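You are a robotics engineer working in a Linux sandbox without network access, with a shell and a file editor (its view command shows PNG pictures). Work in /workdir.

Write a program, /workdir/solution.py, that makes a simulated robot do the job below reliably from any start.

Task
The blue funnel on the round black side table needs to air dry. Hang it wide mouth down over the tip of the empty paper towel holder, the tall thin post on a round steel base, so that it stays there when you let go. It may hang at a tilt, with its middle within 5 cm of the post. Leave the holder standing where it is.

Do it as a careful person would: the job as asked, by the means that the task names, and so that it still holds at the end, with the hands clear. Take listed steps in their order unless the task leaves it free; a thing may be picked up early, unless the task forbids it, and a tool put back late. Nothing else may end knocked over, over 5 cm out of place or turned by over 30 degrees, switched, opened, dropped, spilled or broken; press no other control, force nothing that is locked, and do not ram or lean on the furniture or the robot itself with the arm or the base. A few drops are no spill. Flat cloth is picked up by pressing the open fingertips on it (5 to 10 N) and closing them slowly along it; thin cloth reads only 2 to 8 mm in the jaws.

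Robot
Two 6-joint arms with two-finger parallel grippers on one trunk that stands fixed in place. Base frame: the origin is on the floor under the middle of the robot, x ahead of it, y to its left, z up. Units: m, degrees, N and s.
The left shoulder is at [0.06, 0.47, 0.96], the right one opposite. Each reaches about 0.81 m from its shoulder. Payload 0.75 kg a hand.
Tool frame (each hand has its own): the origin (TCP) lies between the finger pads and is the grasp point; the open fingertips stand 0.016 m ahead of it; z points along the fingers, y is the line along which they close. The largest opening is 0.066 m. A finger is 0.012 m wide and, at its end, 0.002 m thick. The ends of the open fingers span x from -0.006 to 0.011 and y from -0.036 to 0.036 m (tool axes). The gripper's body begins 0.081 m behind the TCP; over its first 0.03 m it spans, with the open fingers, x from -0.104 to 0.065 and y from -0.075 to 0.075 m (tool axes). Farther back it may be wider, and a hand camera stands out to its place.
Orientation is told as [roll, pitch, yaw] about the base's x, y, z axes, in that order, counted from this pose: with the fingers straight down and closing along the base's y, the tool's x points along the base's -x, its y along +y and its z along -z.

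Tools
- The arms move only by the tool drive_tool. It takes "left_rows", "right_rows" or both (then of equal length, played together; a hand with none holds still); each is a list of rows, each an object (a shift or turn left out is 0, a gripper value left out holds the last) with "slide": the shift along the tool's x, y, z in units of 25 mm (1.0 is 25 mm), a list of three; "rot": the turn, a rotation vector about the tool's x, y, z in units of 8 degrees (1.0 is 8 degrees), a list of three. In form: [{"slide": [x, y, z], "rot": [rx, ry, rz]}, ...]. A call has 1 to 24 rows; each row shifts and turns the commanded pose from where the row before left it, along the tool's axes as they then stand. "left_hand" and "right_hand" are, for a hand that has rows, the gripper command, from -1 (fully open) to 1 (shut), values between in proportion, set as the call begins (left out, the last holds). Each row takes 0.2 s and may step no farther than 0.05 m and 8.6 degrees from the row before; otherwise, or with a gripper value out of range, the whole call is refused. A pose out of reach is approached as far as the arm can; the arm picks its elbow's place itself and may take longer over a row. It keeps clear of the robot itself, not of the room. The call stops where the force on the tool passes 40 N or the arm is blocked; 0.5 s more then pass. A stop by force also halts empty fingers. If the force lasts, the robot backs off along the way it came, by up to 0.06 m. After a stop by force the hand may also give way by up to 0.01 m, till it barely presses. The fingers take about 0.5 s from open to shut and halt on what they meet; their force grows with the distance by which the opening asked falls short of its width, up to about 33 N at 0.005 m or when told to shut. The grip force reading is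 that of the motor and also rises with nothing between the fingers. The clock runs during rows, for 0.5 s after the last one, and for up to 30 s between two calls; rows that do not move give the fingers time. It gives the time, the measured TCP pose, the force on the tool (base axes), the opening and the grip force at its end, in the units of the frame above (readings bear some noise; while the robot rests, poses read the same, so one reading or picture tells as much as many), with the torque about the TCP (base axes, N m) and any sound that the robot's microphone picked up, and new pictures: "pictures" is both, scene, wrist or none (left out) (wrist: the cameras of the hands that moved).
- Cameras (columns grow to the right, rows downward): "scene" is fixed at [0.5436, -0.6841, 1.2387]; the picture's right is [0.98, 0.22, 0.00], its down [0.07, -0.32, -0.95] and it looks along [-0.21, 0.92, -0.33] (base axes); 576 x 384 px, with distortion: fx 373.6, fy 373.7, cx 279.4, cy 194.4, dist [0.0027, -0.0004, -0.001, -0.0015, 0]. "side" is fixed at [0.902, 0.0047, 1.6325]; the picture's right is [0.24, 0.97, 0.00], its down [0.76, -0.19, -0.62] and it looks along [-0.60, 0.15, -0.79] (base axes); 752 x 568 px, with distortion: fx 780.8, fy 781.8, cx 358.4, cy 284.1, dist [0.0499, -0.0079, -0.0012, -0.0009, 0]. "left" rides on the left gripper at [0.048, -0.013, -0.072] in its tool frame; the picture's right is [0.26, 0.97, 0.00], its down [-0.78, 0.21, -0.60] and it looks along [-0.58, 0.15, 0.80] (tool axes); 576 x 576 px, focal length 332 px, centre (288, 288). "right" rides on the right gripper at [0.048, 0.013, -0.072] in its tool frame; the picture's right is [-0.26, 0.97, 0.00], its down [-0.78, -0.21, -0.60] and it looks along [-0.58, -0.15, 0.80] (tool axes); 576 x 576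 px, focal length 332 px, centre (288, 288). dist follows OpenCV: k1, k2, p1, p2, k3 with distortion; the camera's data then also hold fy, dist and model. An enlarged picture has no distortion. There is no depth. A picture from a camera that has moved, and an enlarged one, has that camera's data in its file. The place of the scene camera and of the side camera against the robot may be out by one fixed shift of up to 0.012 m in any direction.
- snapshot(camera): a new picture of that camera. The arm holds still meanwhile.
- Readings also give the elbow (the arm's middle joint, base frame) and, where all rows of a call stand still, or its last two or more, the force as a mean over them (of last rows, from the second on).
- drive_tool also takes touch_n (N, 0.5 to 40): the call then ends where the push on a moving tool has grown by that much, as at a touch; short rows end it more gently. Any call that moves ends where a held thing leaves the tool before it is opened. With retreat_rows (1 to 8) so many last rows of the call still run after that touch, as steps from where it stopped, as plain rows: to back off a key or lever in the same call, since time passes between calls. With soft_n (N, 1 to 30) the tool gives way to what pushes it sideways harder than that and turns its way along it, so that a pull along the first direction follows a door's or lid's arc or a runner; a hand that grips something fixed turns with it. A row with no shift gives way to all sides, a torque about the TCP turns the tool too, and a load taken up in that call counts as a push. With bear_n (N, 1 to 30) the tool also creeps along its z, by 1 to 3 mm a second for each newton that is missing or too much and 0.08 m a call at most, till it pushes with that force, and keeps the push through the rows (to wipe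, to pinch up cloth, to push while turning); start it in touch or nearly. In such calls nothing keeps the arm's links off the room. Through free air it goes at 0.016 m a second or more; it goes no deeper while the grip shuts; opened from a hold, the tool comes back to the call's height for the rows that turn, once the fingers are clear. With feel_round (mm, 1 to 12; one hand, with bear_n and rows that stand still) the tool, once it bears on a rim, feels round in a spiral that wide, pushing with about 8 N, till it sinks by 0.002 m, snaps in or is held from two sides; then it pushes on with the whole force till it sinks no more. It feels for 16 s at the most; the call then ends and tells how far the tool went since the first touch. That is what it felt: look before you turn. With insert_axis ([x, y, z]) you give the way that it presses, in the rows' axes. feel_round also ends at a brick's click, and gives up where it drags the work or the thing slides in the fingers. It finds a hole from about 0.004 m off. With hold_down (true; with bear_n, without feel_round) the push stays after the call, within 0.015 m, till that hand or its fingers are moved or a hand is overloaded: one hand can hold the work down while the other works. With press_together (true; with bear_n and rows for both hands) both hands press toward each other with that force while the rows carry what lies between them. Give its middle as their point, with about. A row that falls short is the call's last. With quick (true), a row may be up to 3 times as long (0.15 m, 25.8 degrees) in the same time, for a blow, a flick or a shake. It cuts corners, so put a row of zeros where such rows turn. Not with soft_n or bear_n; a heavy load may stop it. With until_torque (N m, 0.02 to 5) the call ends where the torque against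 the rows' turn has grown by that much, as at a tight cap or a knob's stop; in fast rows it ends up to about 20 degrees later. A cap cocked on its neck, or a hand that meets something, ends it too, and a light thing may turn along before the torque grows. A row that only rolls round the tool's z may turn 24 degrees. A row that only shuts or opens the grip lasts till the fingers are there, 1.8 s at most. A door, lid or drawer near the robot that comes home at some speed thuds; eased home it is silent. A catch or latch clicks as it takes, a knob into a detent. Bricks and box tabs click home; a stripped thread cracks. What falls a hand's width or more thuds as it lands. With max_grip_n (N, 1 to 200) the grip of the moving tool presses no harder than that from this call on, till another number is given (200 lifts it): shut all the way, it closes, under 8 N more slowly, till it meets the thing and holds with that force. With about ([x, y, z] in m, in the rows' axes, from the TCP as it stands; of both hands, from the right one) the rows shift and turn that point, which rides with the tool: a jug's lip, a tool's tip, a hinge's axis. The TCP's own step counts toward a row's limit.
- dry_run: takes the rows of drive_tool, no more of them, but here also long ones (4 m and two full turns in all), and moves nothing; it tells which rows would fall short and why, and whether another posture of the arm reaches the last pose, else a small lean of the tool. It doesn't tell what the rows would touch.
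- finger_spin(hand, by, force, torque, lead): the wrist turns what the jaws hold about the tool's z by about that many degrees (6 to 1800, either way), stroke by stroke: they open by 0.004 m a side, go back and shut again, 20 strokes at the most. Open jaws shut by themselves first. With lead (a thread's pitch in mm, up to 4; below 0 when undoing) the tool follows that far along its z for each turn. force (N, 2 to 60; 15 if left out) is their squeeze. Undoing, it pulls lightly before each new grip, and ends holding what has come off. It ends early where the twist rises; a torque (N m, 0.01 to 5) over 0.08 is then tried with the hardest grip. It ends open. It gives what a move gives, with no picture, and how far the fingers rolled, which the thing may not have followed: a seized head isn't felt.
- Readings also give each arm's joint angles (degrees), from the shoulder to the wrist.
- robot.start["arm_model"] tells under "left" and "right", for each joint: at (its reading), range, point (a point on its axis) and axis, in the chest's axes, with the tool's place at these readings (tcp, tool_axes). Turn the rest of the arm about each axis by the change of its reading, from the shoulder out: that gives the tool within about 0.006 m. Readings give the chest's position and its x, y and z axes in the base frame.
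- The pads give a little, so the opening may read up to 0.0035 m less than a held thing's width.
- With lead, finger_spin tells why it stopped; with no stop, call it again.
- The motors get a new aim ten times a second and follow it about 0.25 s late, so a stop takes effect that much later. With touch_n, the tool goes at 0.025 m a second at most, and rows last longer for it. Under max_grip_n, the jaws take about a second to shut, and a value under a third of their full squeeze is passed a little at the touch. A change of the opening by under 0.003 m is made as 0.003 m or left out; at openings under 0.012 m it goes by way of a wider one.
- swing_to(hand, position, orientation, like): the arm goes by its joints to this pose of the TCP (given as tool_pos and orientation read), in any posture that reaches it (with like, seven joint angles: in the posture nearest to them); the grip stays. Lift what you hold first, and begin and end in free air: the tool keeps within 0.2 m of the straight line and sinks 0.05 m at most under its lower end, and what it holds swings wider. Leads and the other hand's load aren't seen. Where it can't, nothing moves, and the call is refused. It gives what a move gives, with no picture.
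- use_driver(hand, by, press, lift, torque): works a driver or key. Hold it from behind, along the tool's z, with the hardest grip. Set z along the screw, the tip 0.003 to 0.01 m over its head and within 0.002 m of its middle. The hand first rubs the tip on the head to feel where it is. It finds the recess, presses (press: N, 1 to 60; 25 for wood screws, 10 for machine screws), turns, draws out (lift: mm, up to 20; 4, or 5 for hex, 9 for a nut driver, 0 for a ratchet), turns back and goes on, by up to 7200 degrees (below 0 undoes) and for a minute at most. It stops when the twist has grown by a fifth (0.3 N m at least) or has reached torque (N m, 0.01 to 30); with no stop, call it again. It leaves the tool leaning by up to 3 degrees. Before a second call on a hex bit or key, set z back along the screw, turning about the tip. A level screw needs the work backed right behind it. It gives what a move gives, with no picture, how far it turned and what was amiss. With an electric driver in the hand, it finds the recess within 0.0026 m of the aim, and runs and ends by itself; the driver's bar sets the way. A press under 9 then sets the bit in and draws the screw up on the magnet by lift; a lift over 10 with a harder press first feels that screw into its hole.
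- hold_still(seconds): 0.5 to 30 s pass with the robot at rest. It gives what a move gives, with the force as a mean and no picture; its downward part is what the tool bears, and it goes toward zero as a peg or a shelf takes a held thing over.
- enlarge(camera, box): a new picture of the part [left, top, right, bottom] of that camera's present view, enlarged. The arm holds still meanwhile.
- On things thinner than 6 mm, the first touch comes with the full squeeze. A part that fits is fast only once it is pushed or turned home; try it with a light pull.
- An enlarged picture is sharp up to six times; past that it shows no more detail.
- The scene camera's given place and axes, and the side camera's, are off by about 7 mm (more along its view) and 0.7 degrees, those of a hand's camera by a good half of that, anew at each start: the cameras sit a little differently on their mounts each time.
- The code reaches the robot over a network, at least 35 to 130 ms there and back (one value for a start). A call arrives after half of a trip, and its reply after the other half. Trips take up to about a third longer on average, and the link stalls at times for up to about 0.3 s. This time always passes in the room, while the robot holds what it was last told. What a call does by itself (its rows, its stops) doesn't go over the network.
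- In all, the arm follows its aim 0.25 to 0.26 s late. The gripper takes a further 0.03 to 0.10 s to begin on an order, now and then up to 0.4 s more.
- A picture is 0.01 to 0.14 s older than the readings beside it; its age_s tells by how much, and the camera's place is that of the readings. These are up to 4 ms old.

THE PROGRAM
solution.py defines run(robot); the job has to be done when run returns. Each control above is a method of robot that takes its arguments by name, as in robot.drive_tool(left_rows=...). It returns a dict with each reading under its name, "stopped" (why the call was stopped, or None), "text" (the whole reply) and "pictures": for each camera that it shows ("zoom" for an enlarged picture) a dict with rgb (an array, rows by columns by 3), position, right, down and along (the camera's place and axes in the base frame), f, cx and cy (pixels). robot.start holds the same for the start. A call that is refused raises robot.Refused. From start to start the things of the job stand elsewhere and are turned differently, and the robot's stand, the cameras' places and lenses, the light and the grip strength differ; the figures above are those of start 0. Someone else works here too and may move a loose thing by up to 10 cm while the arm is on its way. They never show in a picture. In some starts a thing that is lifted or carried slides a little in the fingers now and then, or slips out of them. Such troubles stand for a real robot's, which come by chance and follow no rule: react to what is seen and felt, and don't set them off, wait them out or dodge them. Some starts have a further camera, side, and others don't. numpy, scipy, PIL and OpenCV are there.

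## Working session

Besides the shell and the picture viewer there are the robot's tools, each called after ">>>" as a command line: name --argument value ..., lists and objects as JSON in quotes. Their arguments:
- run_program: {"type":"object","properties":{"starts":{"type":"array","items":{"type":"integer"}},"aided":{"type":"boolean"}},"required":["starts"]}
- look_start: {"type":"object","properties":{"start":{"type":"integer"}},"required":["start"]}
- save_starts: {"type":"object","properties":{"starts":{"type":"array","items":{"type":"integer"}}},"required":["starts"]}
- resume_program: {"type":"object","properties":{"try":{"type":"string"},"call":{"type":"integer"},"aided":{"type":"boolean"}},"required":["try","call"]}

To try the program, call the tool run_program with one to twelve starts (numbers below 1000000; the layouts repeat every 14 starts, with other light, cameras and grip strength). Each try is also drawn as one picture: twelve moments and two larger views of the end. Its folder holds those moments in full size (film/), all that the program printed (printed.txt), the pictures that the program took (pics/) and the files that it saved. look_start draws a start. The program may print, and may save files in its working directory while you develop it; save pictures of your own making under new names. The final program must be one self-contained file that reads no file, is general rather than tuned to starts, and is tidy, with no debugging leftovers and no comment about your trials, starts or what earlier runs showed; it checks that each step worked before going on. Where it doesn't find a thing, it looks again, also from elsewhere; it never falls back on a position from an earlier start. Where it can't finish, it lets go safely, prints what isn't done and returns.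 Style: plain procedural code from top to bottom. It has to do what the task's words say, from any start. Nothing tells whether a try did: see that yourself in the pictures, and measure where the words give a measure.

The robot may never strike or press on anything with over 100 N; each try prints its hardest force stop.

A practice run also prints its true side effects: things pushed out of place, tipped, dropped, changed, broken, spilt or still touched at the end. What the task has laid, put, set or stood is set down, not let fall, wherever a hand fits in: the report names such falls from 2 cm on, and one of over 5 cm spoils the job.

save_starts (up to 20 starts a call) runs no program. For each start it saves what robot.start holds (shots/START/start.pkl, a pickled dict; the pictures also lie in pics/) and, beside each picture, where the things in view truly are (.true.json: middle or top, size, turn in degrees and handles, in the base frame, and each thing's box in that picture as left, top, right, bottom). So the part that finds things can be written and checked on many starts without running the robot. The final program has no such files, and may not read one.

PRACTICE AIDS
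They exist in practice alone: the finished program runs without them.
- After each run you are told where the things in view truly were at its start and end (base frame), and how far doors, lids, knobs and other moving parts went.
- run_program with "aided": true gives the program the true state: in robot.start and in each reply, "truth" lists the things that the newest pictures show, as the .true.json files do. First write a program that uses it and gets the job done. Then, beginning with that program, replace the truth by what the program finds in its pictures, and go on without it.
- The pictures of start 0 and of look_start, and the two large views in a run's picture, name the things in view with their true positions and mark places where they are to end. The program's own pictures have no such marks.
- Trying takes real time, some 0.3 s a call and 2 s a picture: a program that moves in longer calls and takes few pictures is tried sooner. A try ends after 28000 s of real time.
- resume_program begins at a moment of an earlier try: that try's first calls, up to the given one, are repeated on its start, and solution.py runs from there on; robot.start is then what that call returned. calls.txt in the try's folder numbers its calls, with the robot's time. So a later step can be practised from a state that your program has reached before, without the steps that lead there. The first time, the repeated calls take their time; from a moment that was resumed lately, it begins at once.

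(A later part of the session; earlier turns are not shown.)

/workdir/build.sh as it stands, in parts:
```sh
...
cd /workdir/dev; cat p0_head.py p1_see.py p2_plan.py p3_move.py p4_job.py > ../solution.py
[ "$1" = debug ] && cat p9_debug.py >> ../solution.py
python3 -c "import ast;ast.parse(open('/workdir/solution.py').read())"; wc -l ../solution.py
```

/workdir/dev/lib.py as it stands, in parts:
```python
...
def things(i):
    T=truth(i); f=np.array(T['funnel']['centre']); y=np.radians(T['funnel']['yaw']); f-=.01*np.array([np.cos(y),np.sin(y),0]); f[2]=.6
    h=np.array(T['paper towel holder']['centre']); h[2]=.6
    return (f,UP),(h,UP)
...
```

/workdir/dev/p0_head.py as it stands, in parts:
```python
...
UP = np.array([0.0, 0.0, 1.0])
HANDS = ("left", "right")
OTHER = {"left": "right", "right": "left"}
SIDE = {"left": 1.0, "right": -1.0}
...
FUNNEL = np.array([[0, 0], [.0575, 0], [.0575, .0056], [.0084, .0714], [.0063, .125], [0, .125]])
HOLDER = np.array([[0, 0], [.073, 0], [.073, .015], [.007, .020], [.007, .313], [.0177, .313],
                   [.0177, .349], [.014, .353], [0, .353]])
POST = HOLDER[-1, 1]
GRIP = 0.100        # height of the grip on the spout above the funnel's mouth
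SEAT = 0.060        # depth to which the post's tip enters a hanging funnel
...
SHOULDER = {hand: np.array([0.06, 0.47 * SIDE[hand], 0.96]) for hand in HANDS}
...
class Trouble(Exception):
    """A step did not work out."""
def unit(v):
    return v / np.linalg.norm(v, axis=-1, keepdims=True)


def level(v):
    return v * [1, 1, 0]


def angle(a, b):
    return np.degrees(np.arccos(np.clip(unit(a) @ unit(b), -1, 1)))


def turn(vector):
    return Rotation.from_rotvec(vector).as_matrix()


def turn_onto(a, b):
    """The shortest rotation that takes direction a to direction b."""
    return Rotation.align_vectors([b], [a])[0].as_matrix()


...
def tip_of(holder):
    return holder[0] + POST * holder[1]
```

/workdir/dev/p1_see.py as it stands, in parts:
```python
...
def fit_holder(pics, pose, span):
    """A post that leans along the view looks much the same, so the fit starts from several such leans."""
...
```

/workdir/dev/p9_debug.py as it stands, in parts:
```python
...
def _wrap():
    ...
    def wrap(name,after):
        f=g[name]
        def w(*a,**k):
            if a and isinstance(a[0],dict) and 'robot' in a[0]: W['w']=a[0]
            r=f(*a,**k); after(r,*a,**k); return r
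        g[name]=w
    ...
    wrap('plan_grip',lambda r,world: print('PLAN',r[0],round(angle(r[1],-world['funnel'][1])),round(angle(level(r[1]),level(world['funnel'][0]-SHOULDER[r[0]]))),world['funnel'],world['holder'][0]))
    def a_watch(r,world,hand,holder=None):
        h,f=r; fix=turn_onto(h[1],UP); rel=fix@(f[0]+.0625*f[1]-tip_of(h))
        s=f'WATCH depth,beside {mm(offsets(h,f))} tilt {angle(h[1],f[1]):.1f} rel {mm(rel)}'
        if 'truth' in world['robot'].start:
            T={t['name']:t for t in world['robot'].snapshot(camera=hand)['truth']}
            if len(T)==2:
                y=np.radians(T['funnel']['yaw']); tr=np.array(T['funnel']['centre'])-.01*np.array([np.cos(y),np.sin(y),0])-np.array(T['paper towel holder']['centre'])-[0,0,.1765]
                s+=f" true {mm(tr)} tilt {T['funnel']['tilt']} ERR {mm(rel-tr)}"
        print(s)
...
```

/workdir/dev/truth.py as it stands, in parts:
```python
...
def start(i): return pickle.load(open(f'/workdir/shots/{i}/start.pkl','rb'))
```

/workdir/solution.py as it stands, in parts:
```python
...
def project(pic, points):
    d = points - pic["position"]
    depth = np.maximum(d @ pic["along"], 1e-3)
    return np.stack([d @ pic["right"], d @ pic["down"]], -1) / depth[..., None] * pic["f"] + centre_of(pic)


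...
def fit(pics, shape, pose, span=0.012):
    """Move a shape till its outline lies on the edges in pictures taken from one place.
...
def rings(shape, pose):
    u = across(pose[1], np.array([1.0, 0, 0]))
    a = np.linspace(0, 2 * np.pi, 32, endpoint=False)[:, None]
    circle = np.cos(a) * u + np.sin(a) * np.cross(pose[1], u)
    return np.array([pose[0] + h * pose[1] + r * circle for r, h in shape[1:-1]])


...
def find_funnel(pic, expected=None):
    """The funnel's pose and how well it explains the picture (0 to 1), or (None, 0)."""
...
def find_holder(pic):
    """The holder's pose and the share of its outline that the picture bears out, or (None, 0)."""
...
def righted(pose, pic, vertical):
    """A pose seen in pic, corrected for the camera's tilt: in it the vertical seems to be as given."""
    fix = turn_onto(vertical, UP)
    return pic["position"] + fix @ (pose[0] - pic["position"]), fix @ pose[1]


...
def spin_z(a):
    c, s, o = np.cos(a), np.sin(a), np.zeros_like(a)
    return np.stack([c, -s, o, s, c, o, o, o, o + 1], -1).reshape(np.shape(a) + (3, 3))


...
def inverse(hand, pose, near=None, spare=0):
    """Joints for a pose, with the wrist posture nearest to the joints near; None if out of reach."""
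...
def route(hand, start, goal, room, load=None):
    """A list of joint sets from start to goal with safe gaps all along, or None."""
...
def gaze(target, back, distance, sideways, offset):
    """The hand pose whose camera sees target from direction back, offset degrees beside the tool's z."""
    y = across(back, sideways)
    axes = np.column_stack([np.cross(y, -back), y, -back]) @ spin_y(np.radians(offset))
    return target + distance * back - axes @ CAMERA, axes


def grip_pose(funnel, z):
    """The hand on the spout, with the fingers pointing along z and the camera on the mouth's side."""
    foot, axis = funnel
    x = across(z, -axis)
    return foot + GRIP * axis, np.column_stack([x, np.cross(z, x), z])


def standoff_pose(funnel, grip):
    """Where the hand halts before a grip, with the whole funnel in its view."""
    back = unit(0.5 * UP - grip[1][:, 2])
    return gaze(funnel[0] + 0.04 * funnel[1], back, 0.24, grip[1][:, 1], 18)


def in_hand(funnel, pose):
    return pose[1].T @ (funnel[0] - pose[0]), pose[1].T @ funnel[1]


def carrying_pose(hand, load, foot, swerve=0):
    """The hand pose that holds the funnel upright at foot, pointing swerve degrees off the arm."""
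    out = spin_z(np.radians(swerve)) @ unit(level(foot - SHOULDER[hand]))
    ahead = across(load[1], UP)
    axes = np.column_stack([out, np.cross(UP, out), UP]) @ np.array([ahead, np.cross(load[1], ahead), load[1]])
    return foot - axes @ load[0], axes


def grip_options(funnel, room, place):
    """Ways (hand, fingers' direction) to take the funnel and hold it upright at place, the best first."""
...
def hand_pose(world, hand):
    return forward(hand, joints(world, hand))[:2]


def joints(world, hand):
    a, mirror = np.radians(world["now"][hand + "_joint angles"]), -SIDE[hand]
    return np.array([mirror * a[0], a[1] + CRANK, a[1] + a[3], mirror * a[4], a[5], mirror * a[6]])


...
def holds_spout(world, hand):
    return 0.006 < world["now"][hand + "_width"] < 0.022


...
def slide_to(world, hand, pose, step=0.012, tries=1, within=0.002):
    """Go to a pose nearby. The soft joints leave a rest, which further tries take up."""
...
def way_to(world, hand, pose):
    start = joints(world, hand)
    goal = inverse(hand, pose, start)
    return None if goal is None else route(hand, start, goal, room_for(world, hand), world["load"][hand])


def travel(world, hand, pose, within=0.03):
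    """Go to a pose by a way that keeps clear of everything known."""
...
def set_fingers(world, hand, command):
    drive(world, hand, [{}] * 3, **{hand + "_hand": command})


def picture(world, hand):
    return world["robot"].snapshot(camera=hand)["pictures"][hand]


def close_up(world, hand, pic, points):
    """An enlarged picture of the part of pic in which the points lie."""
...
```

View /workdir/dev/a.jpg

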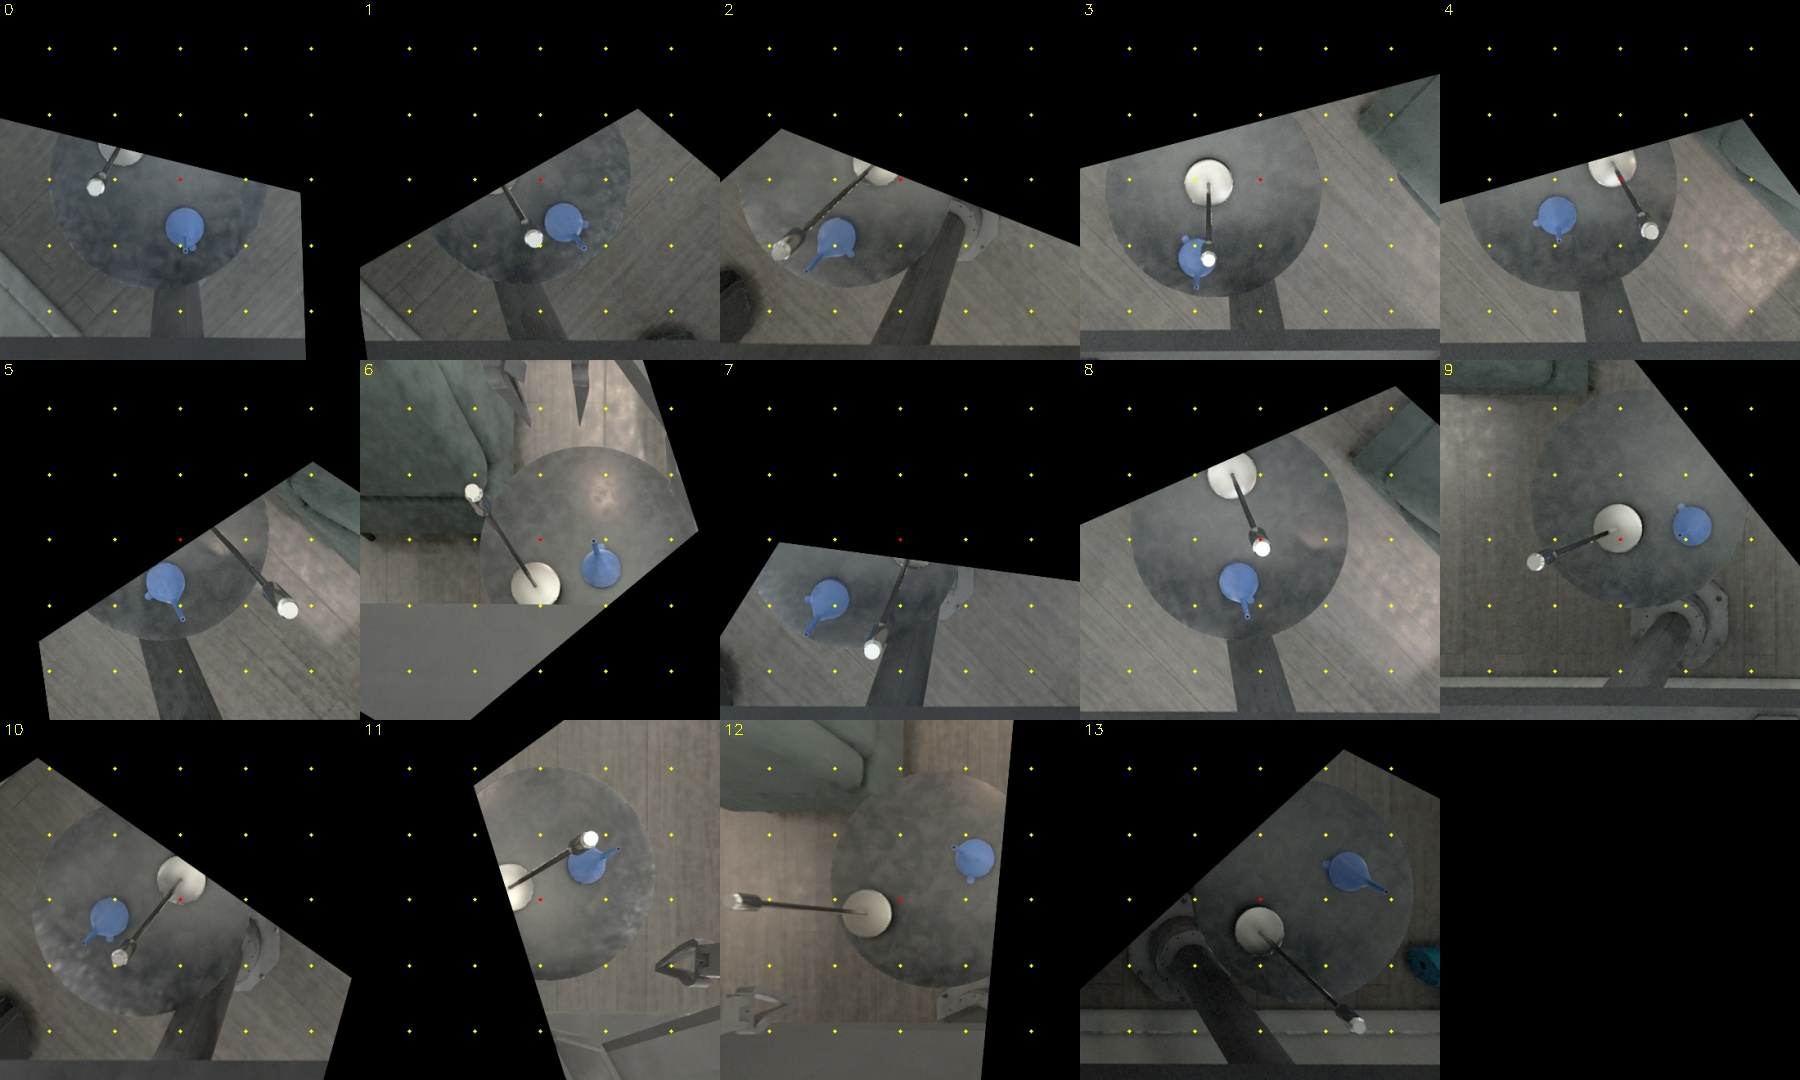

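```bash
cd /workdir/dev && cp p4_job.py p4_old.txt && cat > p4_job.py <<'E'

# ---------------------------------------------------------------- the job

def watch_pose(hand, target, eye, offset):
    """The hand pose that shows target from eye, in the gap between the fingers."""
    back, distance = unit(eye - target), np.linalg.norm(eye - target)
    sideways = unit(np.cross(back + 0.2 * unit(level(SHOULDER[hand] - target)), UP))
    return gaze(target - 0.1 * SIDE[hand] * distance * sideways, back, distance, sideways, offset)


def lookout_pose(hand, target, out=0.30):
    """High on the hand's own side, out of the other arm's way, facing target."""
    return watch_pose(hand, target, np.array([out, 0.36 * SIDE[hand], 1.22]), 20)


def seen_in(pic):
    """Funnel and holder in one picture, each None if it isn't there."""
    funnel, funnel_score = find_funnel(pic)
    holder, holder_score = find_holder(pic)
    if funnel_score < 0.7 or np.linalg.norm(level(funnel[0])) > 1.1:
        funnel = None
    if holder_score < 0.7:
        return funnel, None
    return funnel and righted(funnel, pic, holder[1]), righted(holder, pic, holder[1])


def agreed(poses):
    """The mean of the poses that agree with the last one."""
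    near = [p for p in poses if np.linalg.norm(p[0] - poses[-1][0]) < 0.07 and angle(p[1], poses[-1][1]) < 25]
    foot, axis = np.mean(near, 0)
    return foot, unit(axis)


def survey(world):
    """Find funnel and holder with both hands' cameras, turning them to one place after another."""
    table = 0.6 if world["holder"] is None else world["holder"][0][2]
    targets = [level(world[name][0]) for name in ("holder", "funnel") if world[name] is not None]
    targets += [np.array([x, y, 0]) for x, y in ((.5, 0), (.35, .15), (.35, -.15), (.7, .2), (.7, -.2))]
    holders, funnels, rough = [], [], []
    for out in (0.30, 0.44):
        for target in targets:
            for hand in HANDS:
                pose = lookout_pose(hand, target + table * UP, out)
                if way_to(world, hand, pose) is None:
                    continue
                travel(world, hand, pose)
                funnel, holder = seen_in(picture(world, hand))
                if holder is not None:
                    holders.append(holder)
                    world["holder"] = agreed(holders)[0], UP
                if funnel is not None:
                    (rough if holder is None else funnels).append(funnel)
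            if (funnels or rough) and world["holder"] is not None:
                world["funnel"] = at_rest(agreed(funnels or rough), world["holder"])
                if holders or hangs(world["funnel"], world["holder"]):
                    return
    raise Trouble("the " + ("holder" if funnels or rough else "funnel") + " is nowhere to be seen")


def at_rest(funnel, holder):
    """A roughly known funnel, set squarely on the table if it seems to stand there."""
    if angle(funnel[1], UP) < 20 and abs(funnel[0][2] - holder[0][2]) < 0.08:
        return level(funnel[0]) + holder[0][2] * UP, UP
    return funnel


def hangs(funnel, holder):
    """Whether a funnel that no hand holds is up on the post, mouth down."""
    d = funnel[0] + 0.0625 * funnel[1] - tip_of(holder)
    return angle(funnel[1], holder[1]) < 50 and np.linalg.norm(d) < 0.08


def hover_place(world):
    return tip_of(world["holder"]) + 0.06 * UP


def plan_grip(world):
    """A hand and a direction of its fingers for which the ways to the funnel and on to the post are clear."""
    funnel, room = world["funnel"], {"holder": world["holder"], "funnel": world["funnel"]}
    for hand, z in grip_options(funnel, room, hover_place(world))[:25]:
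        grip = grip_pose(funnel, z)
        load = in_hand(funnel, grip)
        lifted = inverse(hand, (grip[0] + 0.05 * UP, grip[1]))
        over = inverse(hand, carrying_pose(hand, load, hover_place(world)), lifted)
        if (over is not None and route(hand, joints(world, hand), inverse(
                hand, standoff_pose(funnel, grip), joints(world, hand)), room)
                and route(hand, lifted, over, room, load)):
            return hand, z
    raise Trouble("neither hand can take the funnel and reach the post with it")


def holder_moved(world, holder):
    """Note a new sighting of the holder; tells if it stands elsewhere now."""
    moved = np.linalg.norm(holder[0] - world["holder"][0]) > 0.045
    if moved:
        world["holder"] = holder
    return moved


def check_holder(world, hand):
    """Look at the holder from this hand's lookout; tells if it has moved."""
    pose = lookout_pose(hand, world["holder"][0])
    point, axes = hand_pose(world, hand)
    if np.linalg.norm(point - pose[0]) > 0.04 or angle(axes[:, 1], pose[1][:, 1]) > 8:
        travel(world, hand, pose)
    pic = picture(world, hand)
    holder, score = find_holder(pic)
    return score > 0.7 and holder_moved(world, righted(holder, pic, holder[1]))


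def come_to_funnel(world):
    """Bring a hand to the standoff, planning anew while the things aren't where they were."""
    for _ in range(4):
        hand, z = plan_grip(world)
        if check_holder(world, OTHER[hand]):
            continue
        travel(world, hand, standoff_pose(world["funnel"], grip_pose(world["funnel"], z)))
        pic = picture(world, hand)
        seen, score = find_funnel(pic, world["funnel"])
        if score < 0.6:
            raise Trouble("the funnel isn't where it was")
        funnel = righted(seen, pic, seen[1]) if angle(seen[1], UP) < 15 else seen
        shift = np.linalg.norm(funnel[0] - world["funnel"][0]) + angle(funnel[1], world["funnel"][1]) / 500
        world["funnel"] = at_rest(funnel, world["holder"])
        if shift < 0.035 and not check_holder(world, OTHER[hand]):
            return hand, z, seen
    raise Trouble("the things keep moving")


def take_funnel(world):
    """Grip the spout under the eye of the hand's own camera and lift; gives the hand."""
    hand, z, seen = come_to_funnel(world)
    for back in (0.05, 0.02, 0, 0, 0, 0, 0):
        point, axes = grip_pose(seen, z)
        if not slide_to(world, hand, (point - back * axes[:, 2], axes), 0.015, tries=2, within=0.004):
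            raise Trouble("the hand didn't get to the spout")
        seen, score = find_funnel(picture(world, hand), seen)
        if score < 0.7 or np.linalg.norm(grip_pose(seen, z)[0] - point) > 0.035:
            raise Trouble("the funnel isn't where it was")
        point, axes = hand_pose(world, hand)
        miss = axes.T @ (grip_pose(seen, z)[0] - point)
        if (abs(miss) < [0.004, 0.003, 0.004]).all():
            break
    if (abs(miss) > 0.008).any():
        raise Trouble("the fingers didn't get round the spout")
    set_fingers(world, hand, 0.3)
    set_fingers(world, hand, 1)
    if not holds_spout(world, hand):
        raise Trouble("the fingers missed the spout")
    point, axes = hand_pose(world, hand)
    axis = axes.T @ world["funnel"][1]
    world["load"][hand] = -GRIP * axis, axis
    slide_to(world, hand, (point + 0.055 * UP, axes))
    look_at_load(world, hand)
    return hand


def look_at_load(world, hand):
    """See how the funnel sits in the fingers now."""
    (point, axes), (foot, axis) = hand_pose(world, hand), world["load"][hand]
    seen, score = find_funnel(picture(world, hand), (point + axes @ foot, axes @ axis))
    if score > 0.6 and np.linalg.norm(np.cross(point - seen[0], seen[1])) < 0.02:
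        world["load"][hand] = in_hand(seen, (point, axes))


def take_watch(world, hand, skip):
    """Put the free hand's camera where it sees base, post and funnel together; skip that many places."""
    tip = tip_of(world["holder"])
    home = unit(level(SHOULDER[hand] - tip))
    poses = [watch_pose(hand, tip, tip + distance * spin_z(np.radians(swing * SIDE[hand])) @ home + 0.10 * UP, 44)
             for distance, swing in ((.33, 0), (.33, -20), (.40, 20), (.40, 0), (.33, 20), (.40, -20), (.48, 0))]
    poses = [pose for pose in poses if way_to(world, hand, pose) is not None]
    if not poses:
        raise Trouble("the free hand can't get a view of the post")
    travel(world, hand, poses[skip % len(poses)])


def measure_holder(world, hand):
    """The holder as this hand's camera sees it, refined on enlarged pictures of its knob and base."""
    pic = picture(world, hand)
    holder, score = find_holder(pic)
    if score > 0.6:
        knob, base = (close_up(world, hand, pic, part) for part in np.split(rings(HOLDER, holder), [3])[::-1])
        holder, score = fit_holder([pic, knob, base], holder, 0.003)
    if score < 0.7:
        raise Trouble("the free hand's camera doesn't make out the holder")
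    holder_moved(world, righted(holder, pic, holder[1]))
    return holder


def watch(world, hand, holder):
    """The funnel as this hand's camera sees it, provided that the holder is still as it was measured."""
    pic = picture(world, hand)
    again, score = fit([pic], HOLDER, holder, 0.006)
    if score < 0.5 or np.linalg.norm(project(pic, again[0]) - project(pic, holder[0])) > 4:
        raise Trouble("the holder isn't where it was")
    funnel, score = find_funnel(pic, (tip_of(holder), holder[1]))
    if score > 0.3:
        funnel, score = find_funnel(close_up(world, hand, pic, rings(FUNNEL, funnel)), funnel)
    if score < 0.5 or np.linalg.norm(funnel[0] - tip_of(holder)) > 0.2:
        raise Trouble("the free hand's camera doesn't make out the funnel")
    return funnel


def offsets(holder, funnel):
    """How deep the post's tip is inside the mouth, and how far beside the funnel's axis."""
    d = tip_of(holder) - funnel[0]
    return d @ funnel[1], np.linalg.norm(np.cross(d, funnel[1]))


def steer(world, hand, holder, funnel, depth):
    """Move the held funnel so that the post's tip lies on its axis, depth inside the mouth.

    While it is clear of the post, it is also turned upright as far as the arm can.
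    """
    fix = turn_onto(holder[1], UP)
    point, axes = hand_pose(world, hand)
    foot, axis = fix @ (funnel[0] - tip_of(holder)), fix @ funnel[1]
    lever = axes @ world["load"][hand][0]
    for share in (1, 0.5, 0) if depth < 0 and angle(axis, UP) > 3 else (0,):
        tilt = turn(share * Rotation.from_matrix(turn_onto(axis, UP)).as_rotvec())
        pose = point + (-depth * tilt @ axis - foot) + lever - tilt @ lever, tilt @ axes
        if inverse(hand, pose, joints(world, hand)) is not None:
            break
    slide_to(world, hand, pose, 0.008, tries=3)


def line_up(world, hand, holder):
    """Bring the funnel's axis over the post's tip; gives the funnel as last seen."""
    for step in range(8):
        funnel = watch(world, OTHER[hand], holder)
        depth, beside = offsets(holder, funnel)
        if beside < 0.004 + 0.001 * step and depth > -0.06 and (step or angle(funnel[1], holder[1]) < 5):
            return funnel
        if depth > -0.015 and beside > 0.02:
            point, axes = hand_pose(world, hand)
            slide_to(world, hand, (point + (depth + 0.04) * UP, axes), tries=2)
        else:
            steer(world, hand, holder, funnel, -0.035)
    raise Trouble("the funnel can't be lined up with the post")


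def lower_on(world, hand, holder, funnel):
    """Lower the funnel till its cone is just about to meet the knob."""
    depth, beside = offsets(holder, funnel)
    for goal in (0.01, 0.038, SEAT - 0.004, SEAT - 0.003, SEAT - 0.003, SEAT - 0.003):
        steer(world, hand, holder, funnel, min(goal, SEAT - 1.3 * min(beside, 0.03)))
        funnel = watch(world, OTHER[hand], holder)
        depth, beside = offsets(holder, funnel)
        if depth > SEAT - 0.008 and beside < 0.006:
            return
    if depth < SEAT - 0.016 or beside > 0.012:
        raise Trouble("the funnel didn't go down on the post")


def hang_funnel(world, hand):
    """Carry the funnel over the post, lower it on and let go; tells whether it hangs."""
    for view in range(4):
        travel(world, hand, carrying_pose(hand, world["load"][hand], hover_place(world)), 0.025)
        look_at_load(world, hand)
        take_watch(world, OTHER[hand], view)
        height = hand_pose(world, hand)[0][2]
        try:
            holder = measure_holder(world, OTHER[hand])
            lower_on(world, hand, holder, line_up(world, hand, holder))
        except Trouble as trouble:
            if world["load"][hand] is None:
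                raise
            print(f"Looking again from elsewhere: {trouble}.")
            point, axes = hand_pose(world, hand)
            slide_to(world, hand, (level(point) + height * UP, axes), tries=2, within=0.01)
            continue
        let_go(world, hand)
        world["now"] = world["robot"].hold_still(seconds=2)
        return hangs(watch(world, OTHER[hand], holder), holder)
    raise Trouble("the funnel can't be brought on to the post")


def let_go(world, hand):
    """Open the fingers, gently at first, and draw the hand back along them."""
    if world["load"][hand] is not None:
        world["load"][hand] = None
        set_fingers(world, hand, 0.4)
    set_fingers(world, hand, -1)
    point, axes = hand_pose(world, hand)
    for back in (0.10, 0.06, 0.03):
        if slide_to(world, hand, (point - back * axes[:, 2] + 0.4 * back * UP, axes)):
            return


def set_down(world, hand, spot):
    """Stand the held funnel on the table at spot and let go."""
    for swerve in (0, 20, -20, 40, -40, 60, -60, 80, -80):
        point, axes = carrying_pose(hand, world["load"][hand], spot + 0.006 * UP, swerve)
        if inverse(hand, (point, axes)) is not None and way_to(world, hand, (point + 0.05 * UP, axes)) is not None:
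            travel(world, hand, (point + 0.05 * UP, axes))
            slide_to(world, hand, (point, axes), 0.008, tries=2, within=0.004)
            let_go(world, hand)
            return
    raise Trouble("there is no clear way down to the table")


def back_off(world):
    """After trouble: put a held funnel back, open the hands and draw them away from the things."""
    for hand in HANDS:
        if world["load"][hand] is not None:
            set_down(world, hand, level(world["funnel"][0]) + world["holder"][0][2] * UP)
        elif world["now"][hand + "_width"] < 0.06 or hand_pose(world, hand)[0][2] < 0.77:
            let_go(world, hand)


def run(robot):
    world = {"robot": robot, "now": robot.start, "holder": None, "funnel": None, "load": dict.fromkeys(HANDS)}
    for hand in HANDS:
        funnel, holder = seen_in(robot.start["pictures"][hand])
        world["funnel"], world["holder"] = funnel or world["funnel"], holder or world["holder"]
    for tries_left in range(7, -1, -1):
        try:
            back_off(world)
            if tries_left:
                survey(world)
                if hangs(world["funnel"], world["holder"]) or hang_funnel(world, take_funnel(world)):
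                    print("Done: the funnel hangs on the post.")
                    return
        except (Trouble, robot.Refused) as trouble:
            print(f"Trouble: {trouble}.")
    print("Not done: the funnel does not hang on the post.")
E
sed -i 's/^GRIP = 0.100 /GRIP = 0.094 /' p0_head.py
python3 - <<'E'
s=open('p9_debug.py').read()
s=s.replace("""    def a_watch(r,world,hand,holder=None):
        h,f=r;""","""    wrap('look_at_load',lambda r,world,hand: print('  LOAD h',mm(-world['load'][hand][0]@world['load'][hand][1]),world['load'][hand][1].round(2)))
    wrap('measure_holder',lambda r,world,hand: print('  measured',r))
    def a_watch(r,world,hand,holder=None):
        h,f=holder,r;""")
open('p9_debug.py','w').write(s)
E
cd .. && cat build.sh && ./build.sh debug && python3 -m pyflakes solution.py 2>/dev/null; python3 -c "import solution"
```

```text
#!/bin/sh
cd /workdir/dev; cat p0_head.py p1_see.py p2_plan.py p3_move.py p4_job.py > ../solution.py
[ "$1" = debug ] && cat p9_debug.py >> ../solution.py
python3 -c "import ast;ast.parse(open('/workdir/solution.py').read())"; wc -l ../solution.py
1044 ../solution.py
```

>>> run_program --starts '[2,9,10,11,13,14,15,16,17,18,19,20]' --aided true

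```text
start 2: the program ran to its end; ended at 69 s after 64 calls; force stops 0; side effects: none; picture: runs/009_start2/film.png
truly, at the start (base frame, m): funnel middle [0.309, 0.195, 0.662], turned -143.0 degrees; paper towel holder middle [0.55, 0.071, 0.776], turned 59.0 degrees
truly, at the end (base frame, m): funnel middle [0.542, 0.064, 0.955], turned -139.0 degrees; paper towel holder middle [0.55, 0.071, 0.776], turned 59.0 degrees
Done: the funnel hangs on the post.

start 9: the program ran to its end; ended at 78 s after 77 calls; force stops 0; side effects: none; picture: runs/009_start9/film.png
truly, at the start (base frame, m): funnel middle [0.559, -0.21, 0.662], turned 31.0 degrees; paper towel holder middle [0.546, 0.003, 0.776], turned 8.0 degrees
truly, at the end (base frame, m): funnel middle [0.553, 0.01, 0.956], turned 45.0 degrees; paper towel holder middle [0.546, 0.003, 0.776], turned 8.0 degrees
Trouble: the funnel slipped out of the fingers. | Done: the funnel hangs on the post.

start 10: the program ran to its end; ended at 53 s after 57 calls; force stops 0; side effects: none; picture: runs/009_start10/film.png
truly, at the start (base frame, m): funnel middle [0.437, 0.215, 0.662], turned 180.0 degrees; paper towel holder middle [0.565, -0.006, 0.776], turned -46.0 degrees
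truly, at the end (base frame, m): funnel middle [0.555, -0.004, 0.956], turned 170.0 degrees; paper towel holder middle [0.565, -0.006, 0.776], turned -46.0 degrees
Done: the funnel hangs on the post.

start 11: the program ran to its end; ended at 35 s after 36 calls; force stops 0; side effects: none; picture: runs/009_start11/film.png
truly, at the start (base frame, m): funnel middle [0.614, -0.152, 0.662], turned 48.0 degrees; paper towel holder middle [0.532, 0.082, 0.776], turned 146.0 degrees
truly, at the end (base frame, m): funnel middle [0.69, -0.206, 0.662], turned 49.0 degrees; paper towel holder middle [0.532, 0.082, 0.776], turned 146.0 degrees
Trouble: neither hand can take the funnel and reach the post with it. | Trouble: neither hand can take the funnel and reach the post with it. | Trouble: neither hand can take the funnel and reach the post with it. | Trouble: neither hand can take the funnel and reach the post with it. | Trouble: neither hand can take the funnel and reach the post with it. | Trouble: neither hand can take the funnel and reach the post with it. | Trouble: neither hand can take the funnel and reach the post with it. | Not done: the funnel does not hang on the post.

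start 13: the program ran to its end; ended at 59 s after 63 calls; force stops 0; side effects: none; picture: runs/009_start13/film.png
truly, at the start (base frame, m): funnel middle [0.599, -0.24, 0.662], turned 73.0 degrees; paper towel holder middle [0.425, 0.024, 0.776], turned 102.0 degrees
truly, at the end (base frame, m): funnel middle [0.424, 0.033, 0.956], turned 105.0 degrees; paper towel holder middle [0.425, 0.024, 0.776], turned 102.0 degrees
Done: the funnel hangs on the post.

start 14: the program ran to its end; ended at 103 s after 97 calls; force stops 0; side effects: none; picture: runs/009_start14/film.png
truly, at the start (base frame, m): funnel middle [0.357, -0.023, 0.662], turned -159.0 degrees; paper towel holder middle [0.625, 0.167, 0.776], turned -107.0 degrees
truly, at the end (base frame, m): funnel middle [0.618, 0.159, 0.956], turned -132.0 degrees; paper towel holder middle [0.625, 0.167, 0.776], turned -107.0 degrees
Trouble: the funnel isn't where it was. | Trouble: neither hand can take the funnel and reach the post with it. | Trouble: the things keep moving. | Done: the funnel hangs on the post.

start 15: the program ran to its end; ended at 61 s after 60 calls; force stops 0; side effects: none; picture: runs/009_start15/film.png
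truly, at the start (base frame, m): funnel middle [0.376, -0.079, 0.662], turned -97.0 degrees; paper towel holder middle [0.539, 0.143, 0.776], turned -72.0 degrees
truly, at the end (base frame, m): funnel middle [0.541, 0.133, 0.956], turned -72.0 degrees; paper towel holder middle [0.539, 0.143, 0.776], turned -72.0 degrees
Done: the funnel hangs on the post.

start 16: the program ran to its end; ended at 70 s after 62 calls; force stops 0; side effects: none; picture: runs/009_start16/film.png
truly, at the start (base frame, m): funnel middle [0.309, 0.195, 0.662], turned -143.0 degrees; paper towel holder middle [0.55, 0.071, 0.776], turned 59.0 degrees
truly, at the end (base frame, m): funnel middle [0.548, 0.061, 0.956], turned -102.0 degrees; paper towel holder middle [0.55, 0.071, 0.776], turned 59.0 degrees
Done: the funnel hangs on the post.

start 17: the program ran to its end; ended at 104 s after 83 calls; force stops 0; side effects: none; picture: runs/009_start17/film.png
truly, at the start (base frame, m): funnel middle [0.263, 0.192, 0.662], turned 33.0 degrees; paper towel holder middle [0.487, 0.152, 0.776], turned -156.0 degrees
truly, at the end (base frame, m): funnel middle [0.481, 0.163, 0.954], turned 114.0 degrees; paper towel holder middle [0.487, 0.152, 0.776], turned -156.0 degrees
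Trouble: the funnel slipped out of the fingers. | Done: the funnel hangs on the post.

start 18: the program ran to its end; ended at 61 s after 59 calls; force stops 0; side effects: none; picture: runs/009_start18/film.png
truly, at the start (base frame, m): funnel middle [0.398, 0.186, 0.662], turned 112.0 degrees; paper towel holder middle [0.565, 0.012, 0.776], turned 38.0 degrees
truly, at the end (base frame, m): funnel middle [0.558, 0.019, 0.956], turned 131.0 degrees; paper towel holder middle [0.565, 0.012, 0.776], turned 38.0 degrees
Done: the funnel hangs on the post.

start 19: the program ran to its end; ended at 63 s after 62 calls; force stops 0; side effects: none; picture: runs/009_start19/film.png
truly, at the start (base frame, m): funnel middle [0.368, 0.067, 0.662], turned 132.0 degrees; paper towel holder middle [0.599, -0.026, 0.776], turned 88.0 degrees
truly, at the end (base frame, m): funnel middle [0.598, -0.016, 0.956], turned 92.0 degrees; paper towel holder middle [0.599, -0.026, 0.776], turned 88.0 degrees
Done: the funnel hangs on the post.

start 20: the program ran to its end; ended at 51 s after 53 calls; force stops 0; side effects: none; picture: runs/009_start20/film.png
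truly, at the start (base frame, m): funnel middle [0.41, -0.19, 0.662], turned 1.0 degrees; paper towel holder middle [0.338, 0.002, 0.776], turned 149.0 degrees
truly, at the end (base frame, m): funnel middle [0.345, 0.006, 0.956], turned 24.0 degrees; paper towel holder middle [0.338, 0.002, 0.776], turned 149.0 degrees
Done: the funnel hangs on the post.
```

```bash
cd /workdir; for i in 9 17; do echo == $i; sed -n "/_hand': 1}/,\$p" runs/009_start$i/log.txt | cut -c1-190 | head -48; done
```

```text
== 9
   t21.1 r 3 rows {'right_hand': 1} at [0.5545, -0.2137, 0.6886] q [27, 57, 0, 103, -2, -41, -2] F 11 w 0.0153 
   t22.7 r 5 rows  at [0.5494, -0.216, 0.7248] q [27, 50, 0, 108, -3, -37, -2] F 17 w 0.0152 
  funnel 1.00 [ 0.5466 -0.2255  0.6327] tilt 5.2 grip in tool [-1.7 -2.  -1.3] axis [-0.89  0.   -0.46]
  LOAD h 91.9 [-0.89  0.   -0.46]
Trouble: the funnel slipped out of the fingers.
   t26.4 r 3 rows {'right_hand': -1} at [0.5571, -0.2086, 0.8299] q [27, 34, 0, 110, -6, -23, 1] F 3 w 0.066 
   t29.2 r 11 rows  at [0.4846, -0.25, 0.9148] q [26, 10, 0, 129, -10, -17, 5] F 16 w 0.066 
   t29.9 l 1 rows  at [0.2793, 0.2607, 1.1596] q [41, -17, 0, 90, 4, 94, -10] F 7 w 0.066 
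  funnel 0.98 [ 0.5077 -0.2683  0.6318] tilt 7.5
  holder 0.93 [0.5523 0.0073 0.5961] tilt 7.4
   t34.0 r 15 rows  at [0.2716, -0.2604, 1.1629] q [42, -18, 0, 91, 4, 93, -11] F 7 w 0.066 
  funnel 0.92 [ 0.5501 -0.22    0.5978] tilt 1.7
  holder 0.91 [0.5386 0.0232 0.5989] tilt 2.2
PLAN right 60 0 (array([ 0.5548, -0.2017,  0.5975]), array([0., 0., 1.])) [0.5454 0.0153 0.5975]
  holder 0.94 [0.5524 0.0075 0.596 ] tilt 7.5
   t38.6 r 16 rows  at [0.484, -0.2323, 0.7895] q [29, 30, 0, 108, 2, 18, -2] F 7 w 0.066 
  funnel 0.90 [ 0.5494 -0.2214  0.5969] tilt 2.2 grip in tool [-18.2 -20.2 115.3] axis [-0.43  0.05 -0.9 ]
  holder 0.91 [0.5533 0.0061 0.5965] tilt 7.4
   t41.9 r 9 rows  at [0.5108, -0.2389, 0.7151] q [26, 50, 0, 117, -2, -47, -2] F 7 w 0.066 
  funnel 1.00 [ 0.5535 -0.2214  0.5944] tilt 5.1 grip in tool [-2.6  0.1 58.3] axis [-0.9   0.02 -0.44]
   t43.2 r 3 rows  at [0.5372, -0.2259, 0.6951] q [27, 55, 0, 109, -2, -44, -3] F 13 w 0.066 
   t44.0 r 1 rows  at [0.5414, -0.2239, 0.6952] q [27, 55, 0, 108, -2, -42, -3] F 12 w 0.066 
  funnel 1.00 [ 0.5489 -0.2231  0.5959] tilt 6.3 grip in tool [-3.6  1.6 16.2] axis [-0.91 -0.   -0.42]
   t45.1 r 2 rows  at [0.5568, -0.214, 0.6944] q [27, 56, 0, 103, -2, -40, -3] F 15 w 0.066 
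   t45.8 r 1 rows  at [0.5551, -0.2145, 0.6896] q [27, 57, 0, 103, -2, -40, -2] F 9 w 0.066 
  funnel 1.00 [ 0.5508 -0.2224  0.5962] tilt 5.0 grip in tool [ 0.4 -0.4 -1.8] axis [-0.9  -0.   -0.44]
   t47.3 r 3 rows {'right_hand': 0.3} at [0.5549, -0.2146, 0.6883] q [27, 57, 0, 103, -2, -41, -2] F 10 w 0.0234 
   t48.7 r 3 rows {'right_hand': 1} at [0.555, -0.2143, 0.6884] q [27, 58, 0, 103, -2, -41, -2] F 8 w 0.015 
   t50.2 r 5 rows  at [0.5485, -0.2164, 0.724] q [27, 50, 0, 108, -2, -37, -2] F 18 w 0.015 
  funnel 0.98 [ 0.5451 -0.2259  0.6322] tilt 5.2 grip in tool [-1.2 -1.6 -2.3] axis [-0.89  0.   -0.45]
  LOAD h 91.9 [-0.89  0.   -0.45]
   t57.4 r 30 rows  at [0.5371, 0.0147, 1.1189] q [46, 30, 0, 57, -2, 29, 1] F 25 w 0.015 
  funnel 1.00 [0.5393 0.0119 1.0263] tilt 1.0 grip in tool [-1.2 -1.5 -2.2] axis [-0.89  0.   -0.45]
  LOAD h 92.0 [-0.89  0.   -0.45]
   t59.5 l 7 rows  at [0.3378, 0.1656, 1.0189] q [49, -7, 0, 111, -4, 47, 8] F 7 w 0.066 
  holder 0.93 [0.5646 0.028  0.5978] tilt 7.7
  measured (array([ 0.5225, -0.0167,  0.5944]), array([0.0852, 0.1   , 0.9913]))
  funnel 0.78 [0.5477 0.0435 1.0222] tilt 3.3 grip in tool [-255.6   60.    32.5] axis [-0.52  0.06 -0.86]
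  funnel 0.79 [0.5452 0.045  1.0223] tilt 3.5 grip in tool [-253.4   59.5   31.3] axis [-0.52  0.06 -0.85]
WATCH depth,beside [-77.8  27.9] tilt 5.1 rel [-15.7  13.1 141.5] true [-14.2  15.1 142.5] tilt 5 ERR [-1.5 -1.9 -1. ]
   t62.5 r 7 rows  at [0.5527, 0.0069, 1.0825] q [44, 33, 0, 57, 0, 30, -3] F 7 w 0.015 
   t63.5 r 2 rows  at [0.5534, 0.0054, 1.0736] q [44, 33, 0, 58, -1, 30, -2] F 4 w 0.015 
  funnel 0.80 [0.5592 0.022  0.9762] tilt 7.3 grip in tool [-250.6   60.1   79.7] axis [-0.47  0.13 -0.87]
  funnel 0.80 [0.5573 0.0229 0.9764] tilt 7.7 grip in tool [-249.    60.1   78.6] axis [-0.47  0.14 -0.87]
WATCH depth,beside [-32.6   2.3] tilt 0.4 rel [ 1.8  1.4 95.1] true [ 0.8  2.1 94.5] tilt 0 ERR [ 1.  -0.6  0.6]
   t65.6 r 6 rows  at [0.5516, 0.0034, 1.0304] q [44, 33, 0, 65, -2, 23, -2] F 7 w 0.015 
  funnel 0.77 [0.5527 0.0159 0.9336] tilt 7.9 grip in tool [-228.9   51.7  116.4] axis [-0.47  0.14 -0.87]
  funnel 0.83 [0.5513 0.0167 0.934 ] tilt 8.0 grip in tool [-228.    51.7  115.4] axis [-0.47  0.15 -0.87]
== 17
   t34.5 l 3 rows {'left_hand': 1} at [0.2569, 0.1849, 0.6937] q [24, 56, 0, 119, -95, -65, 1] F 8 w 0.0148 
   t36.1 l 5 rows  at [0.2554, 0.1862, 0.7373] q [24, 47, 0, 124, -97, -65, 6] F 16 w 0.0148 
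  funnel 0.99 [0.2572 0.1878 0.643 ] tilt 3.1 grip in tool [ 0.1 -4.6 -0.9] axis [-0.91 -0.   -0.42]
  LOAD h 93.7 [-0.91 -0.   -0.42]
Trouble: the funnel slipped out of the fingers.
   t40.8 l 3 rows {'left_hand': -1} at [0.3061, 0.2248, 0.8859] q [13, 19, 0, 130, -107, -71, 30] F 1 w 0.0659 
   t43.6 l 11 rows  at [0.3306, 0.3105, 0.9598] q [-2, 10, 0, 123, -121, -88, 41] F 9 w 0.0659 
   t50.8 l 30 rows  at [0.289, 0.2723, 1.1487] q [41, -11, 0, 85, 0, 102, -4] F 9 w 0.0659 
  funnel 0.92 [0.2887 0.1958 0.61  ] tilt 2.3
  holder 0.84 [0.4696 0.1391 0.5985] tilt 1.8
   t52.1 r 1 rows  at [0.2521, -0.2588, 1.1669] q [40, -23, 0, 94, 11, 91, -25] F 16 w 0.0659 
  funnel 0.91 [0.3321 0.265  0.639 ] tilt 4.5
  holder 0.90 [0.5045 0.1561 0.5944] tilt 4.1
PLAN left 50 45 (array([0.3097, 0.2183, 0.5965]), array([0., 0., 1.])) [0.487  0.1476 0.5965]
  holder 0.93 [0.5026 0.1533 0.593 ] tilt 4.4
   t56.5 l 14 rows  at [0.3142, 0.2779, 0.7924] q [28, 13, 0, 135, 35, 27, -94] F 7 w 0.0659 
  funnel 0.96 [0.3074 0.2115 0.6027] tilt 2.4 grip in tool [-31.2 -10.7 110. ] axis [-0.27 -0.   -0.96]
  holder 0.93 [0.504  0.1552 0.594 ] tilt 4.2
   t61.6 l 19 rows  at [0.3067, 0.255, 0.7274] q [15, 39, 0, 138, -78, -48, 3] F 5 w 0.0659 
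  funnel 0.98 [0.3168 0.2116 0.5985] tilt 3.4 grip in tool [-1.1  3.3 54.7] axis [-0.75 -0.03 -0.66]
   t63.0 l 3 rows  at [0.3058, 0.2311, 0.7049] q [19, 44, 0, 134, -73, -49, -1] F 11 w 0.0659 
   t63.8 l 1 rows  at [0.311, 0.227, 0.7059] q [20, 44, 0, 133, -73, -49, -1] F 11 w 0.0659 
  funnel 1.00 [0.3162 0.2123 0.5984] tilt 3.4 grip in tool [ 1.  -0.9 19.9] axis [-0.77 -0.   -0.64]
   t65.0 l 2 rows  at [0.31, 0.2136, 0.6926] q [22, 47, 0, 131, -70, -50, -2] F 11 w 0.0659 
  funnel 1.00 [0.3155 0.2147 0.5988] tilt 3.6 grip in tool [-1.2 -0.1  0.6] axis [-0.78  0.   -0.62]
   t66.5 l 3 rows {'left_hand': 0.3} at [0.3089, 0.2117, 0.6923] q [23, 47, 0, 131, -70, -49, -2] F 9 w 0.0229 
   t67.9 l 3 rows {'left_hand': 1} at [0.309, 0.2117, 0.692] q [23, 47, 0, 131, -70, -49, -2] F 9 w 0.0159 
   t69.5 l 5 rows  at [0.3077, 0.2118, 0.7379] q [23, 37, 0, 134, -75, -48, 7] F 16 w 0.0159 
  funnel 0.98 [0.3084 0.2151 0.6448] tilt 2.8 grip in tool [ 0.4 -4.1 -2. ] axis [-0.78  0.   -0.62]
  LOAD h 93.0 [-0.78  0.   -0.62]
   t78.8 l 39 rows  at [0.4865, 0.1549, 1.1108] q [36, 3, 0, 92, 0, 34, -1] F 17 w 0.0159 
  funnel 0.88 [0.4848 0.153  1.0173] tilt 1.3 grip in tool [ 0.7 -3.6 -2.9] axis [-0.77 -0.   -0.63]
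  LOAD h 92.7 [-0.77 -0.   -0.63]
   t81.5 r 10 rows  at [0.3122, -0.0432, 1.0162] q [60, 9, 0, 92, -3, 50, 6] F 11 w 0.0659 
  holder 0.91 [0.4964 0.1554 0.5978] tilt 4.9
  measured (array([0.4884, 0.1921, 0.6181]), array([ 0.0155, -0.0861,  0.9962]))
  funnel 0.82 [0.4949 0.1567 1.0338] tilt 3.0 grip in tool [-284.6  -41.7   31.3] axis [-0.45 -0.03 -0.89]
  funnel 0.65 [0.4939 0.1551 1.034 ] tilt 3.1 grip in tool [-282.8  -41.6   30.1] axis [-0.45 -0.03 -0.89]
WATCH depth,beside [-64.5   3.1] tilt 2.2 rel [ -2.2   1.1 127.1] true [ -2.6   0.  126.5] tilt 2 ERR [0.4 1.  0.6]
   t84.8 l 4 rows  at [0.487, 0.1542, 1.0862] q [36, 3, 0, 96, 0, 29, -1] F 7 w 0.0159 
   t85.7 l 1 rows  at [0.4859, 0.1545, 1.081] q [36, 3, 0, 97, 1, 28, -1] F 8 w 0.0159 
  funnel 0.78 [0.4957 0.1613 1.0039] tilt 3.3 grip in tool [-270.7  -39.2   60.5] axis [-0.45 -0.02 -0.89]
  funnel 0.64 [0.4933 0.1586 1.0037] tilt 2.9 grip in tool [-268.3  -39.    59.4] axis [-0.45 -0.03 -0.89]
WATCH depth,beside [-34.    1.4] tilt 2.4 rel [-2.3  2.1 96.5] true [-3.6  1.  95.5] tilt 2 ERR [1.3 1.1 1. ]
   t88.8 l 6 rows  at [0.4868, 0.1537, 1.0379] q [36, 6, 0, 102, 1, 20, -1] F 7 w 0.0159 
  funnel 0.73 [0.4934 0.1622 0.9605] tilt 2.8 grip in tool [-249.4  -37.    98. ] axis [-0.46 -0.02 -0.89]
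  funnel 0.63 [0.4927 0.1612 0.9605] tilt 2.9 grip in tool [-248.1  -36.9   97.3] axis [-0.45 -0.02 -0.89]
WATCH depth,beside [9.2 1.5] tilt 2.4 rel [-2.4  1.  53.3] true [-2.6  0.  52.5] tilt 2 ERR [0.2 1.  0.8]
```

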